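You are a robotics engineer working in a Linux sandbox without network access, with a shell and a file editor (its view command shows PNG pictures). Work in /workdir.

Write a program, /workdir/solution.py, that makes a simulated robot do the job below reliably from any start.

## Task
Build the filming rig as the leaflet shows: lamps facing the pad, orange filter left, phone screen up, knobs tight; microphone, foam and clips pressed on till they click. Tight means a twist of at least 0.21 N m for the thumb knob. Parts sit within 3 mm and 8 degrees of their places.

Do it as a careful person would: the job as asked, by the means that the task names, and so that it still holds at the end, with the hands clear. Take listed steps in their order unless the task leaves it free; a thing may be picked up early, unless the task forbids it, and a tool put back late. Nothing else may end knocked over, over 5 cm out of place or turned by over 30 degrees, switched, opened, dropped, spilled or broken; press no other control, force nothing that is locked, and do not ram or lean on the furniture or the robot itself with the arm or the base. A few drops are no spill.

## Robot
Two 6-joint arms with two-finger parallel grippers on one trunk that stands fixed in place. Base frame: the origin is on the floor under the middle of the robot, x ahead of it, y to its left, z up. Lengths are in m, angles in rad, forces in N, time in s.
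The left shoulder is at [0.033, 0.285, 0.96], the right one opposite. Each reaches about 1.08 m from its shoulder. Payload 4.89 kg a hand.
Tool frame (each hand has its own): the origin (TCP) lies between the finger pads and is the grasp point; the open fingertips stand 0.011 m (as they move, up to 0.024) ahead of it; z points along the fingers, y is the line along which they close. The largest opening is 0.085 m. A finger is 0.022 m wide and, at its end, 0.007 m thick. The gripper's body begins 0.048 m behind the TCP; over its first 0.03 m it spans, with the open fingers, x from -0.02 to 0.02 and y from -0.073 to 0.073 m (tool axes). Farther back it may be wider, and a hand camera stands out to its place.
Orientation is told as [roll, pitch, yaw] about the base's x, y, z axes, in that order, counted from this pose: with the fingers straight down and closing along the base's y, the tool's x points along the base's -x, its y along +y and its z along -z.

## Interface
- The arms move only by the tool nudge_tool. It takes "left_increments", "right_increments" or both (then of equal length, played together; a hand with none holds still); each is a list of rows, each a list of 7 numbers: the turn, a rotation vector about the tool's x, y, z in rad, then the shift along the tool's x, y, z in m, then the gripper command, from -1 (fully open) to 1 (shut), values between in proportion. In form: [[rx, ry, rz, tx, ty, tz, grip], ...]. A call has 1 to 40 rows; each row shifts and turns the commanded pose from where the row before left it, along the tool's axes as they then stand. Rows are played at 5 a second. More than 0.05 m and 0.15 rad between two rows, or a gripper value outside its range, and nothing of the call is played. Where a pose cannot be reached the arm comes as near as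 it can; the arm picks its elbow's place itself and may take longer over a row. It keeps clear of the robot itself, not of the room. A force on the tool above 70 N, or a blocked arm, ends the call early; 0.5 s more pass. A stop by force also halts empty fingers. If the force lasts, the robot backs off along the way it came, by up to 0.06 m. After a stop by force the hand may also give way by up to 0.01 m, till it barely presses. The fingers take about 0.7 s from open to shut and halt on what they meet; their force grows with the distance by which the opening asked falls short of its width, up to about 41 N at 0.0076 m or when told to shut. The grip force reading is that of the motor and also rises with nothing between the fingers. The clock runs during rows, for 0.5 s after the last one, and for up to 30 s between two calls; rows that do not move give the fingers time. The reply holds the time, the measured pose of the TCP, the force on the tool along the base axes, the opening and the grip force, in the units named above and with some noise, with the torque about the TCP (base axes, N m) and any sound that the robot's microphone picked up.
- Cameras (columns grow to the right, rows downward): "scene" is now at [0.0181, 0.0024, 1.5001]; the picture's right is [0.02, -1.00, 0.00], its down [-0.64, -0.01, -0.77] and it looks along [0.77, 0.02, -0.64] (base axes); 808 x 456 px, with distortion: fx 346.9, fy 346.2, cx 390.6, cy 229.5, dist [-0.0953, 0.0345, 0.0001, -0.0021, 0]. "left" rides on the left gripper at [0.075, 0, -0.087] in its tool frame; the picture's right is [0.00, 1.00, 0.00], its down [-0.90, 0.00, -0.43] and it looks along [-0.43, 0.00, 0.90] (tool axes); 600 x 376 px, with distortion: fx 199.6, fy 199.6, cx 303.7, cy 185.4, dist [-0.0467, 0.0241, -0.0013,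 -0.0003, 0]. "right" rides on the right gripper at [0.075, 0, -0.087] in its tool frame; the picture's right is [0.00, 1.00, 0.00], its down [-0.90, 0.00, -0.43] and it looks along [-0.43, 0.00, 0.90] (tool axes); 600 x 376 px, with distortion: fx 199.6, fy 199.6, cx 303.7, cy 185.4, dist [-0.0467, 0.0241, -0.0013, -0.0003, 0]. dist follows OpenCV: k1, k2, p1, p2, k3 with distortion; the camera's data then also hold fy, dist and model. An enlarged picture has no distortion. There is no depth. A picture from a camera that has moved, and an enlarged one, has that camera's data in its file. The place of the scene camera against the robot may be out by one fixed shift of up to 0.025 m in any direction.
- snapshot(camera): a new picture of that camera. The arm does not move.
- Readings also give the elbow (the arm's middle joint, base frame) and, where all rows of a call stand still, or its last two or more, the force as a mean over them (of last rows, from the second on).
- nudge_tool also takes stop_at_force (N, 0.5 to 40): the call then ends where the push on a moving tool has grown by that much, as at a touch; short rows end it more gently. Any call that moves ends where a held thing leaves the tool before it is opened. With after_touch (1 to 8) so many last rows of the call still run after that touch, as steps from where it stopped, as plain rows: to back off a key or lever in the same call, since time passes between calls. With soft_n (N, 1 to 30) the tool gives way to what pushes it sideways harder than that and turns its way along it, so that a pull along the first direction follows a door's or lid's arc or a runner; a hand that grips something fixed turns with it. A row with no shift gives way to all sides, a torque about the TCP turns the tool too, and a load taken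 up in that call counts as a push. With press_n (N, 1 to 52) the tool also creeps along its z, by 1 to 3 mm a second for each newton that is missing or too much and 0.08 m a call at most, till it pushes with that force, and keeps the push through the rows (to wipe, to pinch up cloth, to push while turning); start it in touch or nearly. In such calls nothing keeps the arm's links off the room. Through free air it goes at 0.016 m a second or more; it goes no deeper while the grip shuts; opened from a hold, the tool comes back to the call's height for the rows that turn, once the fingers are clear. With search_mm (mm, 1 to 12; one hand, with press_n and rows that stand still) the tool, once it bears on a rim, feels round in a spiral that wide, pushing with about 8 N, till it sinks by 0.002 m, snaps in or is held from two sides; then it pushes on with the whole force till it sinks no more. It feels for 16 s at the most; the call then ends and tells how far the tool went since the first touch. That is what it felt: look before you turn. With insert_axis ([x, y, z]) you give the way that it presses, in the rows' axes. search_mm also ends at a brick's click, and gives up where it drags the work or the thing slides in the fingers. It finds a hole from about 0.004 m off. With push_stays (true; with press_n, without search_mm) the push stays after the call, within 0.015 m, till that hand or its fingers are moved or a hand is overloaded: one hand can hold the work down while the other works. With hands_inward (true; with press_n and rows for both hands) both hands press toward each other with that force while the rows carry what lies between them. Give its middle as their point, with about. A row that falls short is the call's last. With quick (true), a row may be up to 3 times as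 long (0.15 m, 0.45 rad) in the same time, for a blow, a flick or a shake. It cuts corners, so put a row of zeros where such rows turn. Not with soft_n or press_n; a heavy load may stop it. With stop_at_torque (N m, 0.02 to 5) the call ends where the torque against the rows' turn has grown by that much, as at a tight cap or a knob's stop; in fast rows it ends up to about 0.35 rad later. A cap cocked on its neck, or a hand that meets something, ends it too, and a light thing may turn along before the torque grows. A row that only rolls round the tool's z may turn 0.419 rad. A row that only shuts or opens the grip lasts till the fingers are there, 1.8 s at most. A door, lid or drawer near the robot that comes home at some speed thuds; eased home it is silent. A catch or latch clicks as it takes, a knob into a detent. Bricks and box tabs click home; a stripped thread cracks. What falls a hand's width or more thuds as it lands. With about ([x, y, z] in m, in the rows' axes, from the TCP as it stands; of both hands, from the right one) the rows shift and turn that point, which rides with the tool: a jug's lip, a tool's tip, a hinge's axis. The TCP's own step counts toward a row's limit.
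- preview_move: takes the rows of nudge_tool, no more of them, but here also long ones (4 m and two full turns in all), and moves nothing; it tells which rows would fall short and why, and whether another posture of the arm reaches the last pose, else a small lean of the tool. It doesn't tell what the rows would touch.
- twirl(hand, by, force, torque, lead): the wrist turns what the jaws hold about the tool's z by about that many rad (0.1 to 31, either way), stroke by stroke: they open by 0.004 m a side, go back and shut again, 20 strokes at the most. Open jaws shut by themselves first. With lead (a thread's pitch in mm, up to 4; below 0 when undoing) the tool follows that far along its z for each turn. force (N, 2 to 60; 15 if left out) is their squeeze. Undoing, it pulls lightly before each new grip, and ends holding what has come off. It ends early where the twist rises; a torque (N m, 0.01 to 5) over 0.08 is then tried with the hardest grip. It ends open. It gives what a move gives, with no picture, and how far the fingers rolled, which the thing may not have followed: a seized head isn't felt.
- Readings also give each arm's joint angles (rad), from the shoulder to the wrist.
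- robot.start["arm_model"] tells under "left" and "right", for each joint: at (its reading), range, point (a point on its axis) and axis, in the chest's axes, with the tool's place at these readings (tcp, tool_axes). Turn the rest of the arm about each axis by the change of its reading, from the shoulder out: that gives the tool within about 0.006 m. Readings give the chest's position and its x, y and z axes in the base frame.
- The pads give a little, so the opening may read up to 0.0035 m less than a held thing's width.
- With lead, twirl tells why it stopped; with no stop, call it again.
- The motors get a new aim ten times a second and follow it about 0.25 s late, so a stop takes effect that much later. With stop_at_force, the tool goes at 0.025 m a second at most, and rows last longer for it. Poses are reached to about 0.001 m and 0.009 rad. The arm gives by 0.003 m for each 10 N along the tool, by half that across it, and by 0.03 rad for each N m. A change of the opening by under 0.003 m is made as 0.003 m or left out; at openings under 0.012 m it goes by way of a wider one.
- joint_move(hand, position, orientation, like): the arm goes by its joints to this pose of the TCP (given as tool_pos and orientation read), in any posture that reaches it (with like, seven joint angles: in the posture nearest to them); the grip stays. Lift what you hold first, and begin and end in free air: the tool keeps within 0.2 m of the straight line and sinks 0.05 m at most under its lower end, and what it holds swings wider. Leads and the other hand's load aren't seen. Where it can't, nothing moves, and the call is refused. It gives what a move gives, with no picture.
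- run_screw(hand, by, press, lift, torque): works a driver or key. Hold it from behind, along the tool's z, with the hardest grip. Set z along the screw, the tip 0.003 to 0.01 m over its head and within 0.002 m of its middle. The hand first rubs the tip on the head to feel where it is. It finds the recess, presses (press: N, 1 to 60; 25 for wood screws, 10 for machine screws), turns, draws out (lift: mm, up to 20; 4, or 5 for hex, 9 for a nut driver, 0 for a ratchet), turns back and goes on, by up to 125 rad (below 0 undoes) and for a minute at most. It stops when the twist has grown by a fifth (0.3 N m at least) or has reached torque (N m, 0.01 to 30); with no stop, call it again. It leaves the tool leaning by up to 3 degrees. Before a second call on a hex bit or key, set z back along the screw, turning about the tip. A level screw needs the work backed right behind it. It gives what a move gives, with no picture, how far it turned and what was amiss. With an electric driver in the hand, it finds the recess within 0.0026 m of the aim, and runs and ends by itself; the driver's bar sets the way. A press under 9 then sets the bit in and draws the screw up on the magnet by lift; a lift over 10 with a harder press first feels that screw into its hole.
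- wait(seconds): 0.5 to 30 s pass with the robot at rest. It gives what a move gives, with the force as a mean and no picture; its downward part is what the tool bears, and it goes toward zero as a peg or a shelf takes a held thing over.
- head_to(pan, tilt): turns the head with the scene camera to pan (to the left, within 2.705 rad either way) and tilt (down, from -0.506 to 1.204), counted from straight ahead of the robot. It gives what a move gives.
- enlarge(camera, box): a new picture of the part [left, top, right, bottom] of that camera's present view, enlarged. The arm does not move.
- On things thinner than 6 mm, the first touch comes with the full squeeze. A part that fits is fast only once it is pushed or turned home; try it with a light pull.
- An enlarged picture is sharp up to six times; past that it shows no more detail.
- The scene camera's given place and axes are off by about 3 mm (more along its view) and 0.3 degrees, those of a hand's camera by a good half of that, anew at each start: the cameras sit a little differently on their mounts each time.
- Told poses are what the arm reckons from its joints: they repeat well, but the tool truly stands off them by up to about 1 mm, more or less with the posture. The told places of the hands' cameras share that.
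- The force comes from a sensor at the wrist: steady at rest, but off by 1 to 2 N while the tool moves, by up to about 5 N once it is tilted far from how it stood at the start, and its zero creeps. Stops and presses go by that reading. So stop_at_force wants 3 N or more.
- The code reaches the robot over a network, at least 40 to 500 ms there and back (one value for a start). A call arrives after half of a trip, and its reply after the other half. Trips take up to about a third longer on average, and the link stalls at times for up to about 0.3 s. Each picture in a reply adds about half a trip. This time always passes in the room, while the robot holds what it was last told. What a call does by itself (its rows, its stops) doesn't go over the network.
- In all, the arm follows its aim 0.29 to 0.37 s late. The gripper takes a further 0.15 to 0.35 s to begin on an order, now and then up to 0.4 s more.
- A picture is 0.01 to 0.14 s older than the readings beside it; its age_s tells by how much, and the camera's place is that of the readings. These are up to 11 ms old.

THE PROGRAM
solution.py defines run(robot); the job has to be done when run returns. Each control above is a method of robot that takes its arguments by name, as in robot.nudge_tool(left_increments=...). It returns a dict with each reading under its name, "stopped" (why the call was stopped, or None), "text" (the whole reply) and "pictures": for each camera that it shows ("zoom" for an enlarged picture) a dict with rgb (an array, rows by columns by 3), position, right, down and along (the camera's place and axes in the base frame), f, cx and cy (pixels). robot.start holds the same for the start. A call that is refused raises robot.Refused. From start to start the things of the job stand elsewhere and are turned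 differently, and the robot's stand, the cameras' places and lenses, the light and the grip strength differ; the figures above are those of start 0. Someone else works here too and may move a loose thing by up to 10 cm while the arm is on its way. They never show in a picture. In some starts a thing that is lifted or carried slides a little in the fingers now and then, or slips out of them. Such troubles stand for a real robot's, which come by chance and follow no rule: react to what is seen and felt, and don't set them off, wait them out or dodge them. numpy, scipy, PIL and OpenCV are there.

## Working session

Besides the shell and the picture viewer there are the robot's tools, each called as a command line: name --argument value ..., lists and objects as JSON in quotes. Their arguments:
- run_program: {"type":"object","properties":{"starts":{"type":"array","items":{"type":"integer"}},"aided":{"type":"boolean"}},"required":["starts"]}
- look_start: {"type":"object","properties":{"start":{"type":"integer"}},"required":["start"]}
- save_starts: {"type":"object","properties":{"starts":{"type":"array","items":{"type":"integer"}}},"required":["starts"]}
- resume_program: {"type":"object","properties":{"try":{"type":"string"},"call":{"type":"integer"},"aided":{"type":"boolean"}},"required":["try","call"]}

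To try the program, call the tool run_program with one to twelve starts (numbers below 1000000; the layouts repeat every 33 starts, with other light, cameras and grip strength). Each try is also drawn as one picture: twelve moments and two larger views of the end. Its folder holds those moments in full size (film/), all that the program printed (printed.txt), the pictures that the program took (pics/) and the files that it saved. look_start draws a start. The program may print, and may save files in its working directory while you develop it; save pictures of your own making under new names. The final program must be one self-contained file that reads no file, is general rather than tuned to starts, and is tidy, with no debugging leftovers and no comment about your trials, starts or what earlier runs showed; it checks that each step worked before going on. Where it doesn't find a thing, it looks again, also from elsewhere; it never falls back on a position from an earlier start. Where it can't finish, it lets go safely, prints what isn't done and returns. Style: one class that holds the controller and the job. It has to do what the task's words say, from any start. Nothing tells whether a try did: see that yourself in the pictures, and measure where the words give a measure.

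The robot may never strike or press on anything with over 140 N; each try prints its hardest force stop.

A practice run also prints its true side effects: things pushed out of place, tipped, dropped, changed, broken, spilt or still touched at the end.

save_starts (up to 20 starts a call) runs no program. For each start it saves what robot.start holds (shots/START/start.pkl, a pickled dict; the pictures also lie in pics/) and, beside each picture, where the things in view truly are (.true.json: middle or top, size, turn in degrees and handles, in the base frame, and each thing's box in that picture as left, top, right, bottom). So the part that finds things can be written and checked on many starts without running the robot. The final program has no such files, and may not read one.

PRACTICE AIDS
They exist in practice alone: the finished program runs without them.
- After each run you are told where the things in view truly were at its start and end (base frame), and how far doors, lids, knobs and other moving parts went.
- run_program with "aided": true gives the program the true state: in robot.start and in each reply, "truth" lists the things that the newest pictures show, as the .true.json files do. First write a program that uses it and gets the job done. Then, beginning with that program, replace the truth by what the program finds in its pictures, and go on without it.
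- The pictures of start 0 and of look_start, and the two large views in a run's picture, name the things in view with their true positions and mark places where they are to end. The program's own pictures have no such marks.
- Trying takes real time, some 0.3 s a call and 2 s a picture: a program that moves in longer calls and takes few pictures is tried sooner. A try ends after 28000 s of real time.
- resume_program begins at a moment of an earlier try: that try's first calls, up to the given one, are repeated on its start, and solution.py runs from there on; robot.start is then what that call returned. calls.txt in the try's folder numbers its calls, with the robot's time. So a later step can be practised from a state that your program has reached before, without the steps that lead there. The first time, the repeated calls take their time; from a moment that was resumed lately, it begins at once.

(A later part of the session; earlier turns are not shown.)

run_program --starts '[6,8,9,10,13,14,45,16]'

```text
start 6: the program ran to its end; ended at 2410 s after 856 calls; force stops 0; side effects: none; picture: runs/027_start6/film.png
truly, at the start (base frame, m): rig base middle [0.797, 0.046, 0.76], turned -90.0 degrees; linen stage pad middle [0.871, 0.364, 0.754], turned -86.0 degrees; shoe lamp middle [0.697, 0.292, 0.772], turned 83.0 degrees; lamp battery middle [0.632, 0.278, 0.767], turned -124.0 degrees; orange lamp filter middle [0.748, 0.343, 0.774], turned -88.0 degrees; rig upright middle [0.906, 0.263, 0.834], turned -88.0 degrees; shoe lamp middle [0.626, -0.152, 0.772], turned -69.0 degrees; lamp battery middle [0.655, -0.417, 0.753], turned 9.0 degrees; blue lamp filter middle [0.745, -0.23, 0.774], turned -90.0 degrees; rig upright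 middle [0.9, -0.145, 0.834], turned -90.0 degrees; phone bridge middle [0.928, 0.452, 0.759], turned -21.0 degrees; phone middle [0.73, -0.335, 0.76], turned 0.0 degrees; microphone middle [0.89, -0.335, 0.792], turned -90.0 degrees; foam windshield middle [0.972, -0.368, 0.755], turned 96.0 degrees; thumb knob middle [0.764, 0.292, 0.757], turned -36.0 degrees; phone clip middle [0.669, 0.362, 0.757], turned 85.0 degrees
truly, at the end (base frame, m): rig base middle [0.798, 0.045, 0.76], turned -89.0 degrees; linen stage pad middle [0.788, 0.045, 0.756], turned 91.0 degrees; shoe lamp middle [0.747, 0.129, 0.774], turned -89.0 degrees; lamp battery middle [0.747, 0.135, 0.794], turned -89.0 degrees; orange lamp filter middle [0.748, 0.117, 0.788], turned 91.0 degrees; rig upright middle [0.826, 0.155, 0.836], turned -90.0 degrees; shoe lamp middle [0.75, -0.041, 0.774], turned 91.0 degrees; lamp battery middle [0.75, -0.047, 0.794], turned 91.0 degrees; blue lamp filter middle [0.75, -0.029, 0.788], turned -89.0 degrees; rig upright middle [0.83, -0.064, 0.836], turned 0.0 degrees; phone bridge middle [0.828, 0.046, 0.906], turned 91.0 degrees; phone middle [0.828, 0.046, 0.912], turned -89.0 degrees; microphone middle [0.863, -0.009, 0.794], turned 170.0 degrees; foam windshield middle [0.863, -0.009, 0.837], turned 92.0 degrees; thumb knob middle [0.826, 0.155, 0.917], turned -88.0 degrees; phone clip middle [0.827, 0.086, 0.913], turned -89.0 degrees
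The rig is built.

start 8: the program ran to its end; ended at 2349 s after 919 calls; force stops 0; side effects: none; picture: runs/027_start8/film.png
truly, at the start (base frame, m): rig base middle [0.762, 0.102, 0.76], turned 23.0 degrees; linen stage pad middle [0.878, 0.406, 0.754], turned -92.0 degrees; shoe lamp middle [0.646, 0.347, 0.772], turned 153.0 degrees; lamp battery middle [0.616, 0.428, 0.759], turned -108.0 degrees; orange lamp filter middle [0.755, 0.398, 0.774], turned -94.0 degrees; rig upright middle [0.903, 0.302, 0.834], turned -94.0 degrees; shoe lamp middle [0.643, -0.12, 0.772], turned 59.0 degrees; lamp battery middle [0.883, -0.235, 0.767], turned -100.0 degrees; blue lamp filter middle [0.745, -0.18, 0.774], turned -90.0 degrees; rig upright middle [0.9, -0.095, 0.834], turned -90.0 degrees; phone bridge middle [0.817, 0.513, 0.764], turned 8.0 degrees; phone middle [0.73, -0.285, 0.76], turned 0.0 degrees; microphone middle [0.89, -0.285, 0.792], turned -90.0 degrees; foam windshield middle [0.641, -0.064, 0.765], turned -84.0 degrees; thumb knob middle [0.735, 0.313, 0.757], turned 8.0 degrees; phone clip middle [0.844, 0.306, 0.757], turned -147.0 degrees
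truly, at the end (base frame, m): rig base middle [0.763, 0.104, 0.76], turned 24.0 degrees; linen stage pad middle [0.767, 0.095, 0.756], turned -156.0 degrees; shoe lamp middle [0.86, 0.093, 0.774], turned -157.0 degrees; lamp battery middle [0.866, 0.095, 0.794], turned 23.0 degrees; orange lamp filter middle [0.717, 0.028, 0.788], turned -157.0 degrees; rig upright middle [0.851, 0.175, 0.836], turned -66.0 degrees; shoe lamp middle [0.706, 0.024, 0.774], turned 23.0 degrees; lamp battery middle [0.7, 0.022, 0.794], turned -157.0 degrees; blue lamp filter middle [0.85, 0.088, 0.788], turned 23.0 degrees; rig upright middle [0.65, 0.087, 0.836], turned -158.0 degrees; phone bridge middle [0.75, 0.131, 0.906], turned 24.0 degrees; phone middle [0.749, 0.131, 0.912], turned 24.0 degrees; microphone middle [0.787, 0.185, 0.794], turned 174.0 degrees; foam windshield middle [0.787, 0.185, 0.837], turned -161.0 degrees; thumb knob middle [0.851, 0.175, 0.917], turned -156.0 degrees; phone clip middle [0.786, 0.147, 0.913], turned 24.0 degrees
The rig is built.

start 9: the program ran to its end; ended at 1953 s after 738 calls; force stops 0; side effects: none; picture: runs/027_start9/film.png
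truly, at the start (base frame, m): rig base middle [0.805, 0.058, 0.76], turned 86.0 degrees; linen stage pad middle [0.87, 0.385, 0.754], turned -83.0 degrees; shoe lamp middle [0.642, 0.307, 0.772], turned 8.0 degrees; lamp battery middle [0.653, 0.197, 0.745], turned 17.0 degrees; orange lamp filter middle [0.749, 0.358, 0.774], turned -85.0 degrees; rig upright middle [0.91, 0.286, 0.834], turned -85.0 degrees; shoe lamp middle [0.625, -0.175, 0.772], turned 140.0 degrees; lamp battery middle [0.83, -0.367, 0.767], turned 176.0 degrees; blue lamp filter middle [0.745, -0.23, 0.774], turned -90.0 degrees; rig upright middle [0.9, -0.145, 0.834], turned -90.0 degrees; phone bridge middle [0.774, 0.474, 0.764], turned 5.0 degrees; phone middle [0.73, -0.335, 0.76], turned 0.0 degrees; microphone middle [0.89, -0.335, 0.792], turned -90.0 degrees; foam windshield middle [0.949, -0.364, 0.761], turned -52.0 degrees; thumb knob middle [0.747, 0.269, 0.757], turned 132.0 degrees; phone clip middle [0.838, 0.295, 0.757], turned 86.0 degrees
truly, at the end (base frame, m): rig base middle [0.805, 0.058, 0.76], turned 86.0 degrees; linen stage pad middle [0.815, 0.058, 0.756], turned -93.0 degrees; shoe lamp middle [0.861, 0.139, 0.774], turned -94.0 degrees; lamp battery middle [0.862, 0.145, 0.794], turned 86.0 degrees; orange lamp filter middle [0.849, -0.018, 0.788], turned -94.0 degrees; rig upright middle [0.783, 0.17, 0.836], turned -5.0 degrees; shoe lamp middle [0.849, -0.03, 0.774], turned 86.0 degrees; lamp battery middle [0.849, -0.036, 0.794], turned -94.0 degrees; blue lamp filter middle [0.86, 0.127, 0.788], turned 86.0 degrees; rig upright middle [0.768, -0.049, 0.836], turned -95.0 degrees; phone bridge middle [0.776, 0.06, 0.907], turned 86.0 degrees; phone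 middle [0.776, 0.061, 0.913], turned 86.0 degrees; microphone middle [0.745, 0.118, 0.794], turned -26.0 degrees; foam windshield middle [0.745, 0.118, 0.837], turned 73.0 degrees; thumb knob middle [0.784, 0.169, 0.917], turned 147.0 degrees; phone clip middle [0.779, 0.1, 0.913], turned 86.0 degrees
The rig is built.

start 10: the program ran to its end; ended at 1845 s after 719 calls; force stops 0; side effects: none; picture: runs/027_start10/film.png
truly, at the start (base frame, m): rig base middle [0.758, 0.077, 0.76], turned 24.0 degrees; linen stage pad middle [0.868, 0.367, 0.754], turned -88.0 degrees; shoe lamp middle [0.702, 0.285, 0.772], turned -117.0 degrees; lamp battery middle [0.667, 0.37, 0.767], turned 33.0 degrees; orange lamp filter middle [0.745, 0.35, 0.774], turned -90.0 degrees; rig upright middle [0.9, 0.265, 0.834], turned -90.0 degrees; shoe lamp middle [0.595, -0.066, 0.76], turned -142.0 degrees; lamp battery middle [0.681, -0.189, 0.767], turned -69.0 degrees; blue lamp filter middle [0.745, -0.23, 0.774], turned -90.0 degrees; rig upright middle [0.9, -0.145, 0.834], turned -90.0 degrees; phone bridge middle [0.78, 0.464, 0.764], turned 0.0 degrees; phone middle [0.73, -0.335, 0.76], turned 0.0 degrees; microphone middle [0.89, -0.335, 0.792], turned -90.0 degrees; foam windshield middle [0.942, -0.102, 0.761], turned -102.0 degrees; thumb knob middle [0.765, 0.263, 0.757], turned -57.0 degrees; phone clip middle [0.836, 0.268, 0.757], turned 38.0 degrees
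truly, at the end (base frame, m): rig base middle [0.758, 0.077, 0.76], turned 24.0 degrees; linen stage pad middle [0.762, 0.068, 0.756], turned -156.0 degrees; shoe lamp middle [0.855, 0.065, 0.774], turned -156.0 degrees; lamp battery middle [0.861, 0.068, 0.794], turned -156.0 degrees; orange lamp filter middle [0.711, 0.001, 0.788], turned -156.0 degrees; rig upright middle [0.846, 0.148, 0.836], turned -67.0 degrees; shoe lamp middle [0.7, -0.003, 0.774], turned 24.0 degrees; lamp battery middle [0.694, -0.005, 0.794], turned -156.0 degrees; blue lamp filter middle [0.844, 0.061, 0.788], turned 24.0 degrees; rig upright middle [0.646, 0.06, 0.836], turned -67.0 degrees; phone bridge middle [0.746, 0.104, 0.906], turned 24.0 degrees; phone middle [0.745, 0.104, 0.912], turned 24.0 degrees; microphone middle [0.783, 0.157, 0.794], turned -6.0 degrees; foam windshield middle [0.783, 0.157, 0.837], turned -18.0 degrees; thumb knob middle [0.846, 0.148, 0.917], turned -70.0 degrees; phone clip middle [0.782, 0.12, 0.913], turned 24.0 degrees
The rig is built.

start 13: the program ran to its end; ended at 82 s after 35 calls; force stops 0; side effects: none; picture: runs/027_start13/film.png
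truly, at the start (base frame, m): rig base middle [0.787, -0.034, 0.76], turned -156.0 degrees; linen stage pad middle [0.881, 0.272, 0.754], turned -89.0 degrees; shoe lamp middle [0.663, 0.213, 0.772], turned 48.0 degrees; lamp battery middle [0.904, 0.133, 0.767], turned -130.0 degrees; orange lamp filter middle [0.757, 0.258, 0.774], turned -91.0 degrees; rig upright middle [0.911, 0.169, 0.834], turned -91.0 degrees; shoe lamp middle [0.674, -0.215, 0.772], turned -48.0 degrees; lamp battery middle [0.881, -0.307, 0.767], turned -103.0 degrees; blue lamp filter middle [0.747, -0.315, 0.774], turned -94.0 degrees; rig upright middle [0.907, -0.24, 0.834], turned -94.0 degrees; phone bridge middle [0.708, 0.387, 0.754], turned 36.0 degrees; phone middle [0.726, -0.419, 0.76], turned -4.0 degrees; microphone middle [0.885, -0.429, 0.792], turned -94.0 degrees; foam windshield middle [0.872, -0.473, 0.765], turned 8.0 degrees; thumb knob middle [0.763, 0.198, 0.757], turned -1.0 degrees; phone clip middle [0.831, 0.175, 0.757], turned -1.0 degrees
truly, at the end (base frame, m): rig base middle [0.787, -0.034, 0.76], turned -156.0 degrees; linen stage pad middle [0.881, 0.272, 0.754], turned -89.0 degrees; shoe lamp middle [0.663, 0.213, 0.772], turned 48.0 degrees; lamp battery middle [0.904, 0.133, 0.767], turned -130.0 degrees; orange lamp filter middle [0.757, 0.258, 0.774], turned -91.0 degrees; rig upright middle [0.911, 0.169, 0.834], turned -91.0 degrees; shoe lamp middle [0.674, -0.215, 0.772], turned -48.0 degrees; lamp battery middle [0.881, -0.307, 0.767], turned -103.0 degrees; blue lamp filter middle [0.747, -0.315, 0.774], turned -94.0 degrees; rig upright middle [0.907, -0.24, 0.834], turned -94.0 degrees; phone bridge middle [0.708, 0.387, 0.754],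 turned 36.0 degrees; phone middle [0.726, -0.419, 0.76], turned -4.0 degrees; microphone middle [0.885, -0.429, 0.792], turned -94.0 degrees; foam windshield middle [0.872, -0.473, 0.765], turned 8.0 degrees; thumb knob middle [0.763, 0.198, 0.757], turned -1.0 degrees; phone clip middle [0.831, 0.175, 0.757], turned -1.0 degrees
The left hand stays where it is, as no free way for the arm.
Not done, as no free way for the arm: base, pad, microphone, foam, left lamp, right lamp, left battery, right battery, orange filter, blue filter, left upright, right upright, bridge, left knob, right knob, phone, left clip, right clip.

start 14: the program ran to its end; ended at 2039 s after 820 calls; force stops 0; side effects: none; picture: runs/027_start14/film.png
truly, at the start (base frame, m): rig base middle [0.846, 0.063, 0.76], turned -89.0 degrees; linen stage pad middle [0.929, 0.36, 0.754], turned -89.0 degrees; shoe lamp middle [0.736, 0.29, 0.772], turned -99.0 degrees; lamp battery middle [0.658, 0.351, 0.745], turned 128.0 degrees; orange lamp filter middle [0.806, 0.345, 0.774], turned -91.0 degrees; rig upright middle [0.959, 0.257, 0.834], turned -91.0 degrees; shoe lamp middle [0.679, -0.202, 0.772], turned 115.0 degrees; lamp battery middle [0.897, -0.416, 0.745], turned 75.0 degrees; blue lamp filter middle [0.795, -0.23, 0.774], turned -90.0 degrees; rig upright middle [0.95, -0.145, 0.834], turned -90.0 degrees; phone bridge middle [0.876, 0.439, 0.761], turned 4.0 degrees; phone middle [0.78, -0.335, 0.76], turned 0.0 degrees; microphone middle [0.94, -0.335, 0.792], turned -90.0 degrees; foam windshield middle [0.943, -0.189, 0.765], turned -173.0 degrees; thumb knob middle [0.873, 0.273, 0.757], turned 71.0 degrees; phone clip middle [0.667, 0.256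, 0.748], turned -10.0 degrees
truly, at the end (base frame, m): rig base middle [0.846, 0.063, 0.76], turned -89.0 degrees; linen stage pad middle [0.836, 0.062, 0.756], turned -89.0 degrees; shoe lamp middle [0.795, 0.147, 0.774], turned -89.0 degrees; lamp battery middle [0.795, 0.153, 0.794], turned -89.0 degrees; orange lamp filter middle [0.795, 0.135, 0.788], turned 91.0 degrees; rig upright middle [0.874, 0.173, 0.836], turned -180.0 degrees; shoe lamp middle [0.797, -0.023, 0.774], turned 91.0 degrees; lamp battery middle [0.796, -0.028, 0.794], turned -89.0 degrees; blue lamp filter middle [0.796, -0.01, 0.788], turned -89.0 degrees; rig upright middle [0.877, -0.047, 0.836], turned -90.0 degrees; phone bridge middle [0.876, 0.062, 0.906], turned 91.0 degrees; phone middle [0.876, 0.062, 0.912], turned -89.0 degrees; microphone middle [0.911, 0.009, 0.794], turned -59.0 degrees; foam windshield middle [0.911, 0.009, 0.837], turned 155.0 degrees; thumb knob middle [0.874, 0.173, 0.917], turned 48.0 degrees; phone clip middle [0.877, 0.022, 0.913], turned 91.0 degrees
The rig is built.

start 45: the program ran to its end; ended at 2338 s after 950 calls; force stops 0; side effects: none; picture: runs/027_start45/film.png
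truly, at the start (base frame, m): rig base middle [0.822, 0.008, 0.76], turned 3.0 degrees; linen stage pad middle [0.935, 0.308, 0.754], turned -86.0 degrees; shoe lamp middle [0.749, 0.188, 0.772], turned 172.0 degrees; lamp battery middle [0.911, 0.23, 0.767], turned -17.0 degrees; orange lamp filter middle [0.812, 0.287, 0.774], turned -88.0 degrees; rig upright middle [0.97, 0.208, 0.834], turned -88.0 degrees; shoe lamp middle [0.689, -0.203, 0.772], turned -143.0 degrees; lamp battery middle [0.94, -0.176, 0.767], turned -87.0 degrees; blue lamp filter middle [0.79, -0.279, 0.774], turned -99.0 degrees; rig upright middle [0.956, -0.218, 0.834], turned -99.0 degrees; phone bridge middle [0.807, 0.391, 0.761], turned -21.0 degrees; phone middle [0.759, -0.38, 0.76], turned -9.0 degrees; microphone middle [0.917, -0.404, 0.792], turned -99.0 degrees; foam windshield middle [0.922, -0.264, 0.765], turned -106.0 degrees; thumb knob middle [0.828, 0.182, 0.757], turned -119.0 degrees; phone clip middle [0.906, 0.174, 0.757], turned 94.0 degrees
truly, at the end (base frame, m): rig base middle [0.822, 0.008, 0.76], turned 3.0 degrees; linen stage pad middle [0.823, -0.002, 0.756], turned -177.0 degrees; shoe lamp middle [0.91, -0.037, 0.774], turned -177.0 degrees; lamp battery middle [0.734, -0.047, 0.794], turned -176.0 degrees; orange lamp filter middle [0.752, -0.046, 0.788], turned -177.0 degrees; rig upright middle [0.93, 0.044, 0.836], turned -88.0 degrees; shoe lamp middle [0.741, -0.047, 0.774], turned 3.0 degrees; lamp battery middle [0.917, -0.036, 0.794], turned 3.0 degrees; blue lamp filter middle [0.898, -0.038, 0.788], turned -177.0 degrees; rig upright middle [0.711, 0.031, 0.836], turned 92.0 degrees; phone bridge middle [0.82, 0.037, 0.906], turned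 -176.0 degrees; phone middle [0.82, 0.038, 0.912], turned -176.0 degrees; microphone middle [0.873, 0.075, 0.794], turned -166.0 degrees; foam windshield middle [0.873, 0.075, 0.837], turned -167.0 degrees; thumb knob middle [0.93, 0.044, 0.917], turned 42.0 degrees; phone clip middle [0.86, 0.04, 0.913], turned -176.0 degrees
The rig is built.

start 16: the program ran to its end; ended at 2190 s after 816 calls; force stops 0; side effects: none; picture: runs/027_start16/film.png
truly, at the start (base frame, m): rig base middle [0.765, 0.008, 0.76], turned -85.0 degrees; linen stage pad middle [0.872, 0.321, 0.754], turned -91.0 degrees; shoe lamp middle [0.624, 0.204, 0.773], turned 61.0 degrees; lamp battery middle [0.865, 0.245, 0.767], turned 145.0 degrees; orange lamp filter middle [0.748, 0.31, 0.774], turned -93.0 degrees; rig upright middle [0.899, 0.218, 0.834], turned -93.0 degrees; shoe lamp middle [0.693, -0.194, 0.772], turned -169.0 degrees; lamp battery middle [0.853, -0.239, 0.767], turned 32.0 degrees; blue lamp filter middle [0.745, -0.28, 0.774], turned -90.0 degrees; rig upright middle [0.9, -0.195, 0.834], turned -90.0 degrees; phone bridge middle [0.721, 0.371, 0.754], turned 180.0 degrees; phone middle [0.73, -0.385, 0.76], turned 0.0 degrees; microphone middle [0.89, -0.385, 0.792], turned -90.0 degrees; foam windshield middle [0.727, -0.318, 0.765], turned -49.0 degrees; thumb knob middle [0.717, 0.239, 0.757], turned 0.0 degrees; phone clip middle [0.8, 0.217, 0.757], turned 6.0 degrees
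truly, at the end (base frame, m): rig base middle [0.765, 0.008, 0.76], turned -85.0 degrees; linen stage pad middle [0.755, 0.008, 0.756], turned 95.0 degrees; shoe lamp middle [0.723, -0.08, 0.774], turned 95.0 degrees; lamp battery middle [0.708, 0.095, 0.794], turned -85.0 degrees; orange lamp filter middle [0.709, 0.077, 0.788], turned 95.0 degrees; rig upright middle [0.785, 0.121, 0.836], turned -176.0 degrees; shoe lamp middle [0.708, 0.089, 0.774], turned -85.0 degrees; lamp battery middle [0.723, -0.087, 0.794], turned 94.0 degrees; blue lamp filter middle [0.722, -0.068, 0.788], turned -85.0 degrees; rig upright middle [0.805, -0.099, 0.836], turned -85.0 degrees; phone bridge middle [0.794, 0.01, 0.906], turned 95.0 degrees; phone middle [0.794, 0.011, 0.912], turned -85.0 degrees; microphone middle [0.834, -0.041, 0.794], turned -121.0 degrees; foam windshield middle [0.834, -0.041, 0.837], turned 141.0 degrees; thumb knob middle [0.785, 0.121, 0.917], turned -18.0 degrees; phone clip middle [0.791, 0.05, 0.913], turned -85.0 degrees
The rig is built.
```

```bash
cd /workdir; cat logs/027_start13.log | cut -c1-200 | tail -32; python sm.py 027 150 60 | grep -v " PLAN .* True\|RESULT.* 0\.[6-9]" ; grep -h "borne" logs/027*.log | awk '$4>0.12'; grep -h "checkpoint end" logs/027*.log
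```

```text
  11    31    play right 16 {} miss [-0.4 -0.6 -0.7] [0.2 0.1 0.1] F [0.5 0.1 0.6] open 85.2 
  13    34    play right 9 {} miss [-0.5 -0.4  0.1] [ 0.2  0.  -0.3] F [0.1 0.  0.2] open 85.2 
  15    38    play right 12 {} miss [-0.1  0.4 -0.8] [-0.2 -0.   0. ] F [-0.1 -0.1 -0.1] open 85.2 
  17    41    play right 10 {} miss [-0.2 -0.4  0.3] [ 0.2 -0.1 -0.1] F [ 0.3 -1.6 -0.3] open 85.2 
  19    43    play right 7 {} miss [-0.7 -0.1  0.6] [-0.   0.2 -0. ] F [-0.2 -0.9 -0.5] open 85.2 
  21    50    play right 32 {} miss [-0.  -0.6  0.5] [0.3 0.1 0. ] F [0.5 0.3 0. ] open 85.2 
  22    55    play left 17 {} miss [-0.4 -0.4 -0.2] [0.  0.1 0.1] F [0.1 0.3 0.3] open 85.2 
  23    55 calibrate left 0.91 [ 0.21 -1.11 -1.35]
  25    59    play left 14 {} miss [ 0.2 -0.5 -0.2] [-0.2 -0.2  0.1] F [ 0.7 -0.3  0.1] open 85.2 
  27    62    play left 10 {} miss [ 0.1 -0.  -0.3] [0.1 0.3 0.3] F [ 0.3 -0.1  0.2] open 85.2 
  29    64    play left 7 {} miss [-0.6 -0.  -0.1] [-0.   0.2  0. ] F [0.4 0.2 0.3] open 85.2 
  31    67    play left 9 {} miss [-0.3 -0.3 -0.3] [-0.1  0.1  0.1] F [-0.2  0.   0. ] open 85.2 
  33    70    play left 14 {} miss [ 0.1 -0.6 -0.7] [-0.   0.   0.1] F [ 0.8 -0.6 -0.1] open 85.2 
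  34    70 TROUBLE no free way for the arm
  34    70 ==== checkpoint base real 77 cpu 16 MB 363
  34    70 TROUBLE no free way for the arm
  34    70 ==== checkpoint base real 77 cpu 17 MB 363
  34    70 TROUBLE no free way for the arm
  34    70 ==== checkpoint base real 78 cpu 17 MB 363
  34    70 TROUBLE no free way for the arm
  34    70 ==== checkpoint base real 79 cpu 17 MB 363
  34    70 TROUBLE no free way for the arm
  34    70 ==== checkpoint base real 80 cpu 18 MB 363
  34    70 TROUBLE no free way for the arm
  34    70 ==== checkpoint base real 81 cpu 18 MB 363
  34    70 TROUBLE no free way for the arm
  34    70 ==== checkpoint base real 84 cpu 19 MB 363
  34    70 TROUBLE no free way for the arm
  34    70 ==== checkpoint base real 86 cpu 19 MB 363
  34    70 TROUBLE no free way for the arm
  35    82    play right 3 {} miss [ 0.2 -0.2  0.4] [0.3 0.1 0. ] F [0.  0.1 0.1] open 85.2 
  35    82 ==== checkpoint end real 91 cpu 20 MB 363
== 027_start6 results 50 | 856 2409  1317 cpu 199 MB 427 | The rig is built.
   62 [pad] IN short 4.9 off [ 0. -0.2 4.9]
   63 [pad] IN searched short 3.0 off [-1.2 -1.1 3. ]
   79 [pad] IN short 5.0 off [-0.1 0.1 5. ]
   80 [pad] IN searched short 2.8 off [-0.9 0. 2.8]
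   109 [microphone] IN short 13.6 off [-0.3 -0.5 13.6]
   120 [foam 3.58 righ] PLAN foam 3.58 right False tilt [ 9.85 10. ] w 30.00
   134 [foam 3.58 righ] PUT off [-0.6 -0.4 -0.3] r [ 0. -0.1 -0.2] F [-0.5 1.3 0.4]
   157 [foam] hold [0.89 0.57 0.81 0.6 0.83 0.89 0.89] d [ 0.2 0. -1.9] r [-0.2 -0.5 -0. ] open 29.2 4 SLID
   181 [foam] PUSHED 28 [-0.7 2.6 3.3]
   209 [right lamp] IN short 18.7 off [ 1. 18.7 -0. ]
   239 [left lamp] hold [0.99 0.56 0.99 0.99 0.97 0.77 0.91] d [0.8 0.1 1.7] r [ 0.1 -5. -0.1] open 40.0 4 SLID
   698 [phone] play right 9 F [ 0. 0.9 -0.6] open 29.2 stopped=stopped in row 6 (right hand): the held thing left the tool; the commanded pose is now the measured on
   699 [phone] TROUBLE it slipped out of the fingers
   735 [phone] stock phone at [ 730. -337. 758.] up [0. 0. 1.] low 753.9 
   763 [phone] IN short 2.0 off [ 0.2 -0.8 2. ]
   789 [left clip] hold [1. 1.] d [-0. -0.1 2.6] r [ 0.1 -0.6 -0.1] open 70.8 4 
   816 [right clip] hold [0.88 0.74 0.74 0.66 0.88 0.58 0.74] d [-1.6 0. -0.3] r [-0.2 4.1 0.1] open 70.8 1 SLID
   823 [right clip] hold [0.99 0.77 0.99 0.62 0.99 0.99 0.89] d [ 0.2 0. -0. ] r [ 0. -3.6 -0. ] open 70.8 4 SLID
   847 [right clip] RESULT microphone 2 0.00 [ 0.15 0.25 -0.22] 0.4 deg
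== 027_start8 results 55 | 919 2349  1404 cpu 233 MB 439 | The rig is built.
   58 [pad] IN short 2.8 off [ 0.1 -0.2 2.8]
   89 [microphone] IN short 13.8 off [ 0.8 -0.8 13.8]
   125 [foam] IN searched short 5.1 off [-0.4 -1.8 5.1]
   163 [left lamp] inspect lamp support 0.65 of [0.54 0.65 0.65 0.59 0.65 0.63] [0. 0.22 0. 0. 0. 0.11] d [ 0.4 -13.3 -6.6] r [ 88.7 -22.9 16.3] at [647. 334. 766.] up [
   163 [left lamp] TROUBLE it is not where it was
   199 [left lamp] stock orange filter at [754. 398. 774.] up [-0. 0. 1.] low 748.0 d [0. 0. 0.] r [0. 0. 0.]
   199 [left lamp] stock blue filter at [ 747. -179. 774.] up [ 0. -0. 1.] low 748.0 d [0. 0. 0.] r [0. 0. 0.]
   199 [left lamp] stock lamp at [717. 360. 773.] up [-0. 0. 1.] low 748.3 
   212 [right lamp] hold [0.98 0.98] d [-1.9 -0.2 -1. ] r [-0.3 0.2 0. ] open 40.0 1 
   231 [right lamp] IN short 18.0 off [ 2.3 18. 0.1]
   288 [right battery] IN short 22.8 off [-0.7 0.9 22.8]
   347 [blue filter] IN short 38.3 off [-0. 0.2 38.3]
   373 [right upright] host base 2 support 0.89 d [-2.34 3.22 0.7 ] r [-0.16 0.13 0.29] lean [ 0.02 -0.05]
   409 [left upright] IN short 28.9 off [-0.1 0.2 28.9]
   410 [left upright] IN searched short 28.0 off [-0.9 0.3 28. ]
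   426 [left upright] IN short 26.7 off [-1.1 -1.3 26.7]
   443 [bridge] host upright 2 support 0.94 d [ 0.27 -3.05 -0.71] r [ 0.07 0.08 -0.02] lean [-0.48 0.2 ]
   707 [phone] IN short 2.0 off [ 0.1 -0.1 2. ]
   725 [left clip] hold [0.91 0.61 0.6 0.6 0.89 0.91 0.83] d [-1.4 -0.1 -1.9] r [-0. -6. 0.2] open 70.8 1 SLID
   729 [left clip] host bridge 2 support 0.95 d [2.81 0.64 0.83] r [-0.1 -0.04 0.05] lean [-0.2 0.15]
   742 [left clip] PUSHED 28 [-1. -1.7 3.6]
   748 [left clip] PUSHED 34 [-0.3 -2.1 4.1]
   754 [left clip] PUSHED 40 [-0.9 -1.5 4.8]
   756 [left clip] TROUBLE it gives no click
   764 [left clip] PUSHED 28 [-0.3 -1.4 4.3]
   770 [left clip] PUSHED 34 [-0.4 -1.3 4.3]
   776 [left clip] PUSHED 40 [-0.2 -1.3 4. ]
   778 [left clip] TROUBLE it gives no click
   790 [left clip] hold [0.98 0.98] d [-1.6 0.1 -1.2] r [ 0. 0.1 -0. ] open 70.8 1 
   811 [left clip] PUSHED 28 [-0.3 -1.2 4.2]
   817 [left clip] PUSHED 34 [-0.9 -1.7 3.7]
   823 [left clip] PUSHED 40 [-0.1 -1.1 3.2]
   825 [left clip] TROUBLE it gives no click
   861 [left clip] base 0.65 d [ 2.4 -1.2 0. ] r [-0. -0. 0.6] at [766. 105. 761.] up [ 0. -0. 1.] low 740.9
   868 [left clip] RESULT foam 2 0.54 [-0.31 0.07 0.12] 0.4 deg
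   ... 15 more
== 027_start9 results 37 | 738 1953  1068 cpu 136 MB 383 | The rig is built.
   60 [pad] IN short 3.5 off [ 0. -0.2 3.5]
   61 [pad] IN searched short 2.6 off [0.5 0.1 2.6]
   105 [foam] hold [0.94 0.79 0.88 0.43 0.94 0.82 0.89] d [ 0.9 -0. -0.4] r [-0.2 3.8 -0.1] open 25.4 1 SLID
   207 [right battery ] PLAN right battery 4.43 left False tilt [28.92 60. ] w 26.70
   220 [right battery ] PUT off [-0.1 -0.2 1.5] r [ 0.2 -0.2 -0. ] F [-0.1 0.2 1.7]
   360 [left upright] hold [0.92 0.82 0.92 0.91 0.91 0.9 0.86] d [ 1.7 -0.5 0.7] r [ 0.9 1. -0.1] open 19.9 1 SLID
   373 [left upright] IN short 28.2 off [ 0.3 -0.3 28.2]
   390 [bridge] host upright 2 support 0.95 d [-1.54 -2.89 0.28] r [-0.26 0.26 0.09] lean [0.08 0.21]
   642 [phone] IN short 5.5 off [-0.5 0.6 5.5]
   643 [phone] IN searched short 2.3 off [ 3.1 -0.3 2.3]
   685 [left clip] pick clip right gap 85.0 support 0.95 d [ 1.1 -2.7 -0.2] r [0. 0. 0.]
   690 [left clip] hold [0.94 0.89 0.93 0.9 0.94 0.89 0.66] d [-2.6 -0.1 0.9] r [0.4 3.1 0.1] open 71.0 1 SLID
   717 [left clip] base 0.68 d [ 0.7 -1. 0. ] r [ 0. -0. 0.9] at [809. 58. 762.] up [-0. -0.01 1. ] low 741.4
   717 [left clip] RESULT microphone 2 0.00 [ 0.54 -2.07 -0.8 ] 0.2 deg
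   729 [left clip] RESULT left upright 2 0.00 [-1.78 -1.89 -1.78] 1.3 deg
== 027_start10 results 35 | 719 1845  1027 cpu 135 MB 405 | The rig is built.
   175 [left lamp 2.01] hold [0.94 0.94] d [1.1 0. 1.7] r [-0. -0.1 -0.1] open 32.4 1 
   634 [phone] hold [0.93 0.88 0.87 0.88 0.81 0.86 0.81] d [-1.7 -0. 0.2] r [-0. 0.2 0. ] open 56.1 2 
   710 [left clip] RESULT microphone 2 0.00 [ 1.37 0.49 -0.27] 0.5 deg
== 027_start13 results 0 | 35 82  91 cpu 20 MB 363 | ue filter, left upright, right upright, bridge, left knob, right knob, phone, left clip, right clip.
   34 [] TROUBLE no free way for the arm
   34 [] TROUBLE no free way for the arm
   34 [] TROUBLE no free way for the arm
   34 [] TROUBLE no free way for the arm
   34 [] TROUBLE no free way for the arm
   34 [] TROUBLE no free way for the arm
   34 [] TROUBLE no free way for the arm
   34 [] TROUBLE no free way for the arm
   34 [] TROUBLE no free way for the arm
== 027_start14 results 42 | 820 2039  1187 cpu 186 MB 384 | The rig is built.
   105 [foam] play right 1 F [-0.2 -0.1 0.2] open 25.6 stopped=stopped in row 1 (right hand): the held thing left the tool; the commanded pose is now the measured o
   183 [left battery 4] PLAN left battery 4.59 left False tilt [30.07 60. ] w 26.70
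   195 [left battery 4] PUT off [-0.1 -0.1 0.6] r [0.1 0.1 0.1] F [ 2.3 -0.1 3.5]
   236 [right battery ] hold [0.94 0.94] d [ 1.9 -0.1 1.4] r [ 0. 0.3 -0. ] open 26.9 1 
   258 [right battery ] inspect orange filter support 0.58 of [0.56 0.44 0.43 0.39 0.49 0.58] [0. 0. 0. 0. 0. 0.18] d [-1.2 1.8 -6.8] r [ 0.9 129.5 123.4] at [683. 294. 767.]
   258 [right battery ] TROUBLE it is not where it was
   294 [right battery ] stock orange filter at [806. 346. 774.] up [-0. 0. 1.] low 748.1 
   294 [right battery ] stock blue filter at [ 791. -229. 774.] up [ 0. -0. 1.] low 748.0 d [0. 0. 0.] r [0. 0. 0.]
   294 [right battery ] stock clip at [668. 256. 756.] up [1. 0. 0.] low 748.0 d [0. 0. 0.] r [0. 0. 0.]
   355 [right upright] pick upright right gap 39.7 support 0.93 d [ 2.7 -1. 0.1] r [-0.1 0.2 0. ]
   715 [phone 2.27 rig] host bridge 2 support 0.89 d [-0.01 -2.97 -1.32] r [-0.09 -0.01 0.16] lean [-0.26 -0.35]
   754 [right clip] hold [0.92 0.72 0.87 0.64 0.92 0.85 0.6 ] d [ 1.3 -0. 0.9] r [ 0.4 5.9 -0.1] open 70.7 4 SLID
   775 [right clip] PUSHED 28 [-1.2 -0.5 2.9]
   793 [left clip 2.66] hold [0.96 0.82 0.91 0.8 0.96 0.94 0.81] d [-0.3 -0. 0.9] r [-0.1 -2.8 0.1] open 70.7 1 SLID
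   797 [left clip 2.66] host bridge 2 support 0.85 d [ 2.58 -1.99 -0.67] r [-0.03 0.01 -0.01] lean [-0.25 -0.28]
   812 [left clip 2.66] RESULT microphone 2 0.00 [-0.07 0.07 -0.02] 0.1 deg
== 027_start16 results 42 | 816 2190  1266 cpu 212 MB 390 | The rig is built.
   60 [pad] IN short 2.2 off [ 0.3 -0.3 2.2]
   95 [microphone] IN short 12.1 off [ 1.2 0.3 12.1]
   138 [right lamp] pick lamp left gap 59.7 support 0.67 d [-1.5 -0.7 0.1] r [-0. -0.1 0.1]
   143 [right lamp] TROUBLE the fingers did not close on it
   149 [right lamp] inspect lamp support 0.62 of [0.63 0.64 0.63 0.62 0.69 0.62] [0. 0. 0. 0. 0. 0.27] d [-28. -30.4 0.4] r [40. -4.1 9.1] at [ 662. -224. 774.] up [-0.24
   149 [right lamp] TROUBLE it is not where it was
   184 [right lamp] stock orange filter at [747. 309. 774.] up [0. 0. 1.] low 748.0 d [0. 0. 0.] r [0. 0. 0.]
   184 [right lamp] stock blue filter at [ 744. -278. 774.] up [0. 0. 1.] low 748.0 d [0. 0. 0.] r [0. 0. 0.]
   184 [right lamp] stock lamp 
   216 [right lamp] TROUBLE its part can't be found
   252 [right lamp] stock orange filter at [747. 309. 774.] up [0. 0. 1.] low 748.0 d [0. 0. 0.] r [0. 0. 0.]
   252 [right lamp] stock lamp at [ 662. -246. 772.] up [0. 0. 1.] low 747.8 
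   733 [phone] IN short 2.1 off [0.1 0.5 2.1]
   807 [left clip] RESULT microphone 2 0.00 [ 0.51 -1.02 -0.36] 0.4 deg
== 027_start45 results 48 | 950 2338  1340 cpu 195 MB 428 | The rig is built.
   86 [microphone] IN short 11.7 off [-0.1 -0.4 11.7]
   107 [foam] play right 1 F [-0.4 0.9 0.2] open 25.9 stopped=stopped in row 1 (right hand): the held thing left the tool; the commanded pose is now the measured on
   110 [foam] hold [1. 0.83 0.96 0.52 0.98 1. 1. ] d [ 1.7 -0.1 -0.7] r [-1.1 0.7 0. ] open 25.7 1 SLID
   294 [blue filter] hold [0.96 0.86 0.86 0.9 0.88 0.92 0.96] d [ 1.1 -0. 1.7] r [0.1 5.3 0.1] open 34.8 1 SLID
   300 [blue filter] hold [0.97 0.76 0.89 0.92 0.95 0.97 0.93] d [0.7 0. 1.6] r [-0.1 -7.6 -0.1] open 34.8 4 SLID
   306 [blue filter] hold [1. 0.5 1. 0.96 0.96 0.94 1. ] d [0.7 0. 1.8] r [-0.2 -0.1 -0. ] open 34.8 4 SLID
   702 [right knob] TROUBLE it is not where it was
   737 [right knob] stock knob at [ 828. -191. 757.] up [-0. 0. 1.] low 748.0 
   871 [phone] IN short 5.0 off [ 0. -0.4 5. ]
   921 [right clip] hold [1. 0.82 0.83 0.87 1. 0.67 0.95] d [-0.7 0. 1.6] r [-0.2 3.9 0.2] open 70.7 1 SLID
 493  1253   borne 0.35 turned 38.53
 613  1594   borne 0.30 turned 38.58
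 539  1374   borne 0.29 turned 38.17
 706  1772   borne 0.29 turned 38.25
 597  1594   borne 0.38 turned 38.65
 706  1919   borne 0.39 turned 38.20
 696  1595   borne 0.28 turned 38.05
 843  2062   borne 0.30 turned 38.06
 568  1566   borne 0.33 turned 38.22
 681  1922   borne 0.45 turned 38.46
 575  1444   borne 0.32 turned 38.61
 676  1751   borne 0.46 turned 38.25
 506  1325   borne 0.31 turned 38.17
 619  1645   borne 0.33 turned 37.99
 705  1804 ==== checkpoint end real 1011 cpu 131 MB 370
 719  1845 ==== checkpoint end real 1027 cpu 135 MB 405
  35    82 ==== checkpoint end real 91 cpu 20 MB 363
 807  2003 ==== checkpoint end real 1169 cpu 182 MB 378
 820  2039 ==== checkpoint end real 1187 cpu 186 MB 384
 803  2147 ==== checkpoint end real 1247 cpu 207 MB 378
 816  2190 ==== checkpoint end real 1266 cpu 212 MB 390
 937  2303 ==== checkpoint end real 1325 cpu 190 MB 428
 950  2338 ==== checkpoint end real 1340 cpu 195 MB 428
 842  2352 ==== checkpoint end real 1295 cpu 194 MB 427
 856  2409 ==== checkpoint end real 1317 cpu 199 MB 427
 906  2304 ==== checkpoint end real 1381 cpu 226 MB 439
 919  2349 ==== checkpoint end real 1404 cpu 233 MB 439
 712  1874 ==== checkpoint end real 1038 cpu 129 MB 363
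 738  1953 ==== checkpoint end real 1068 cpu 136 MB 383
```

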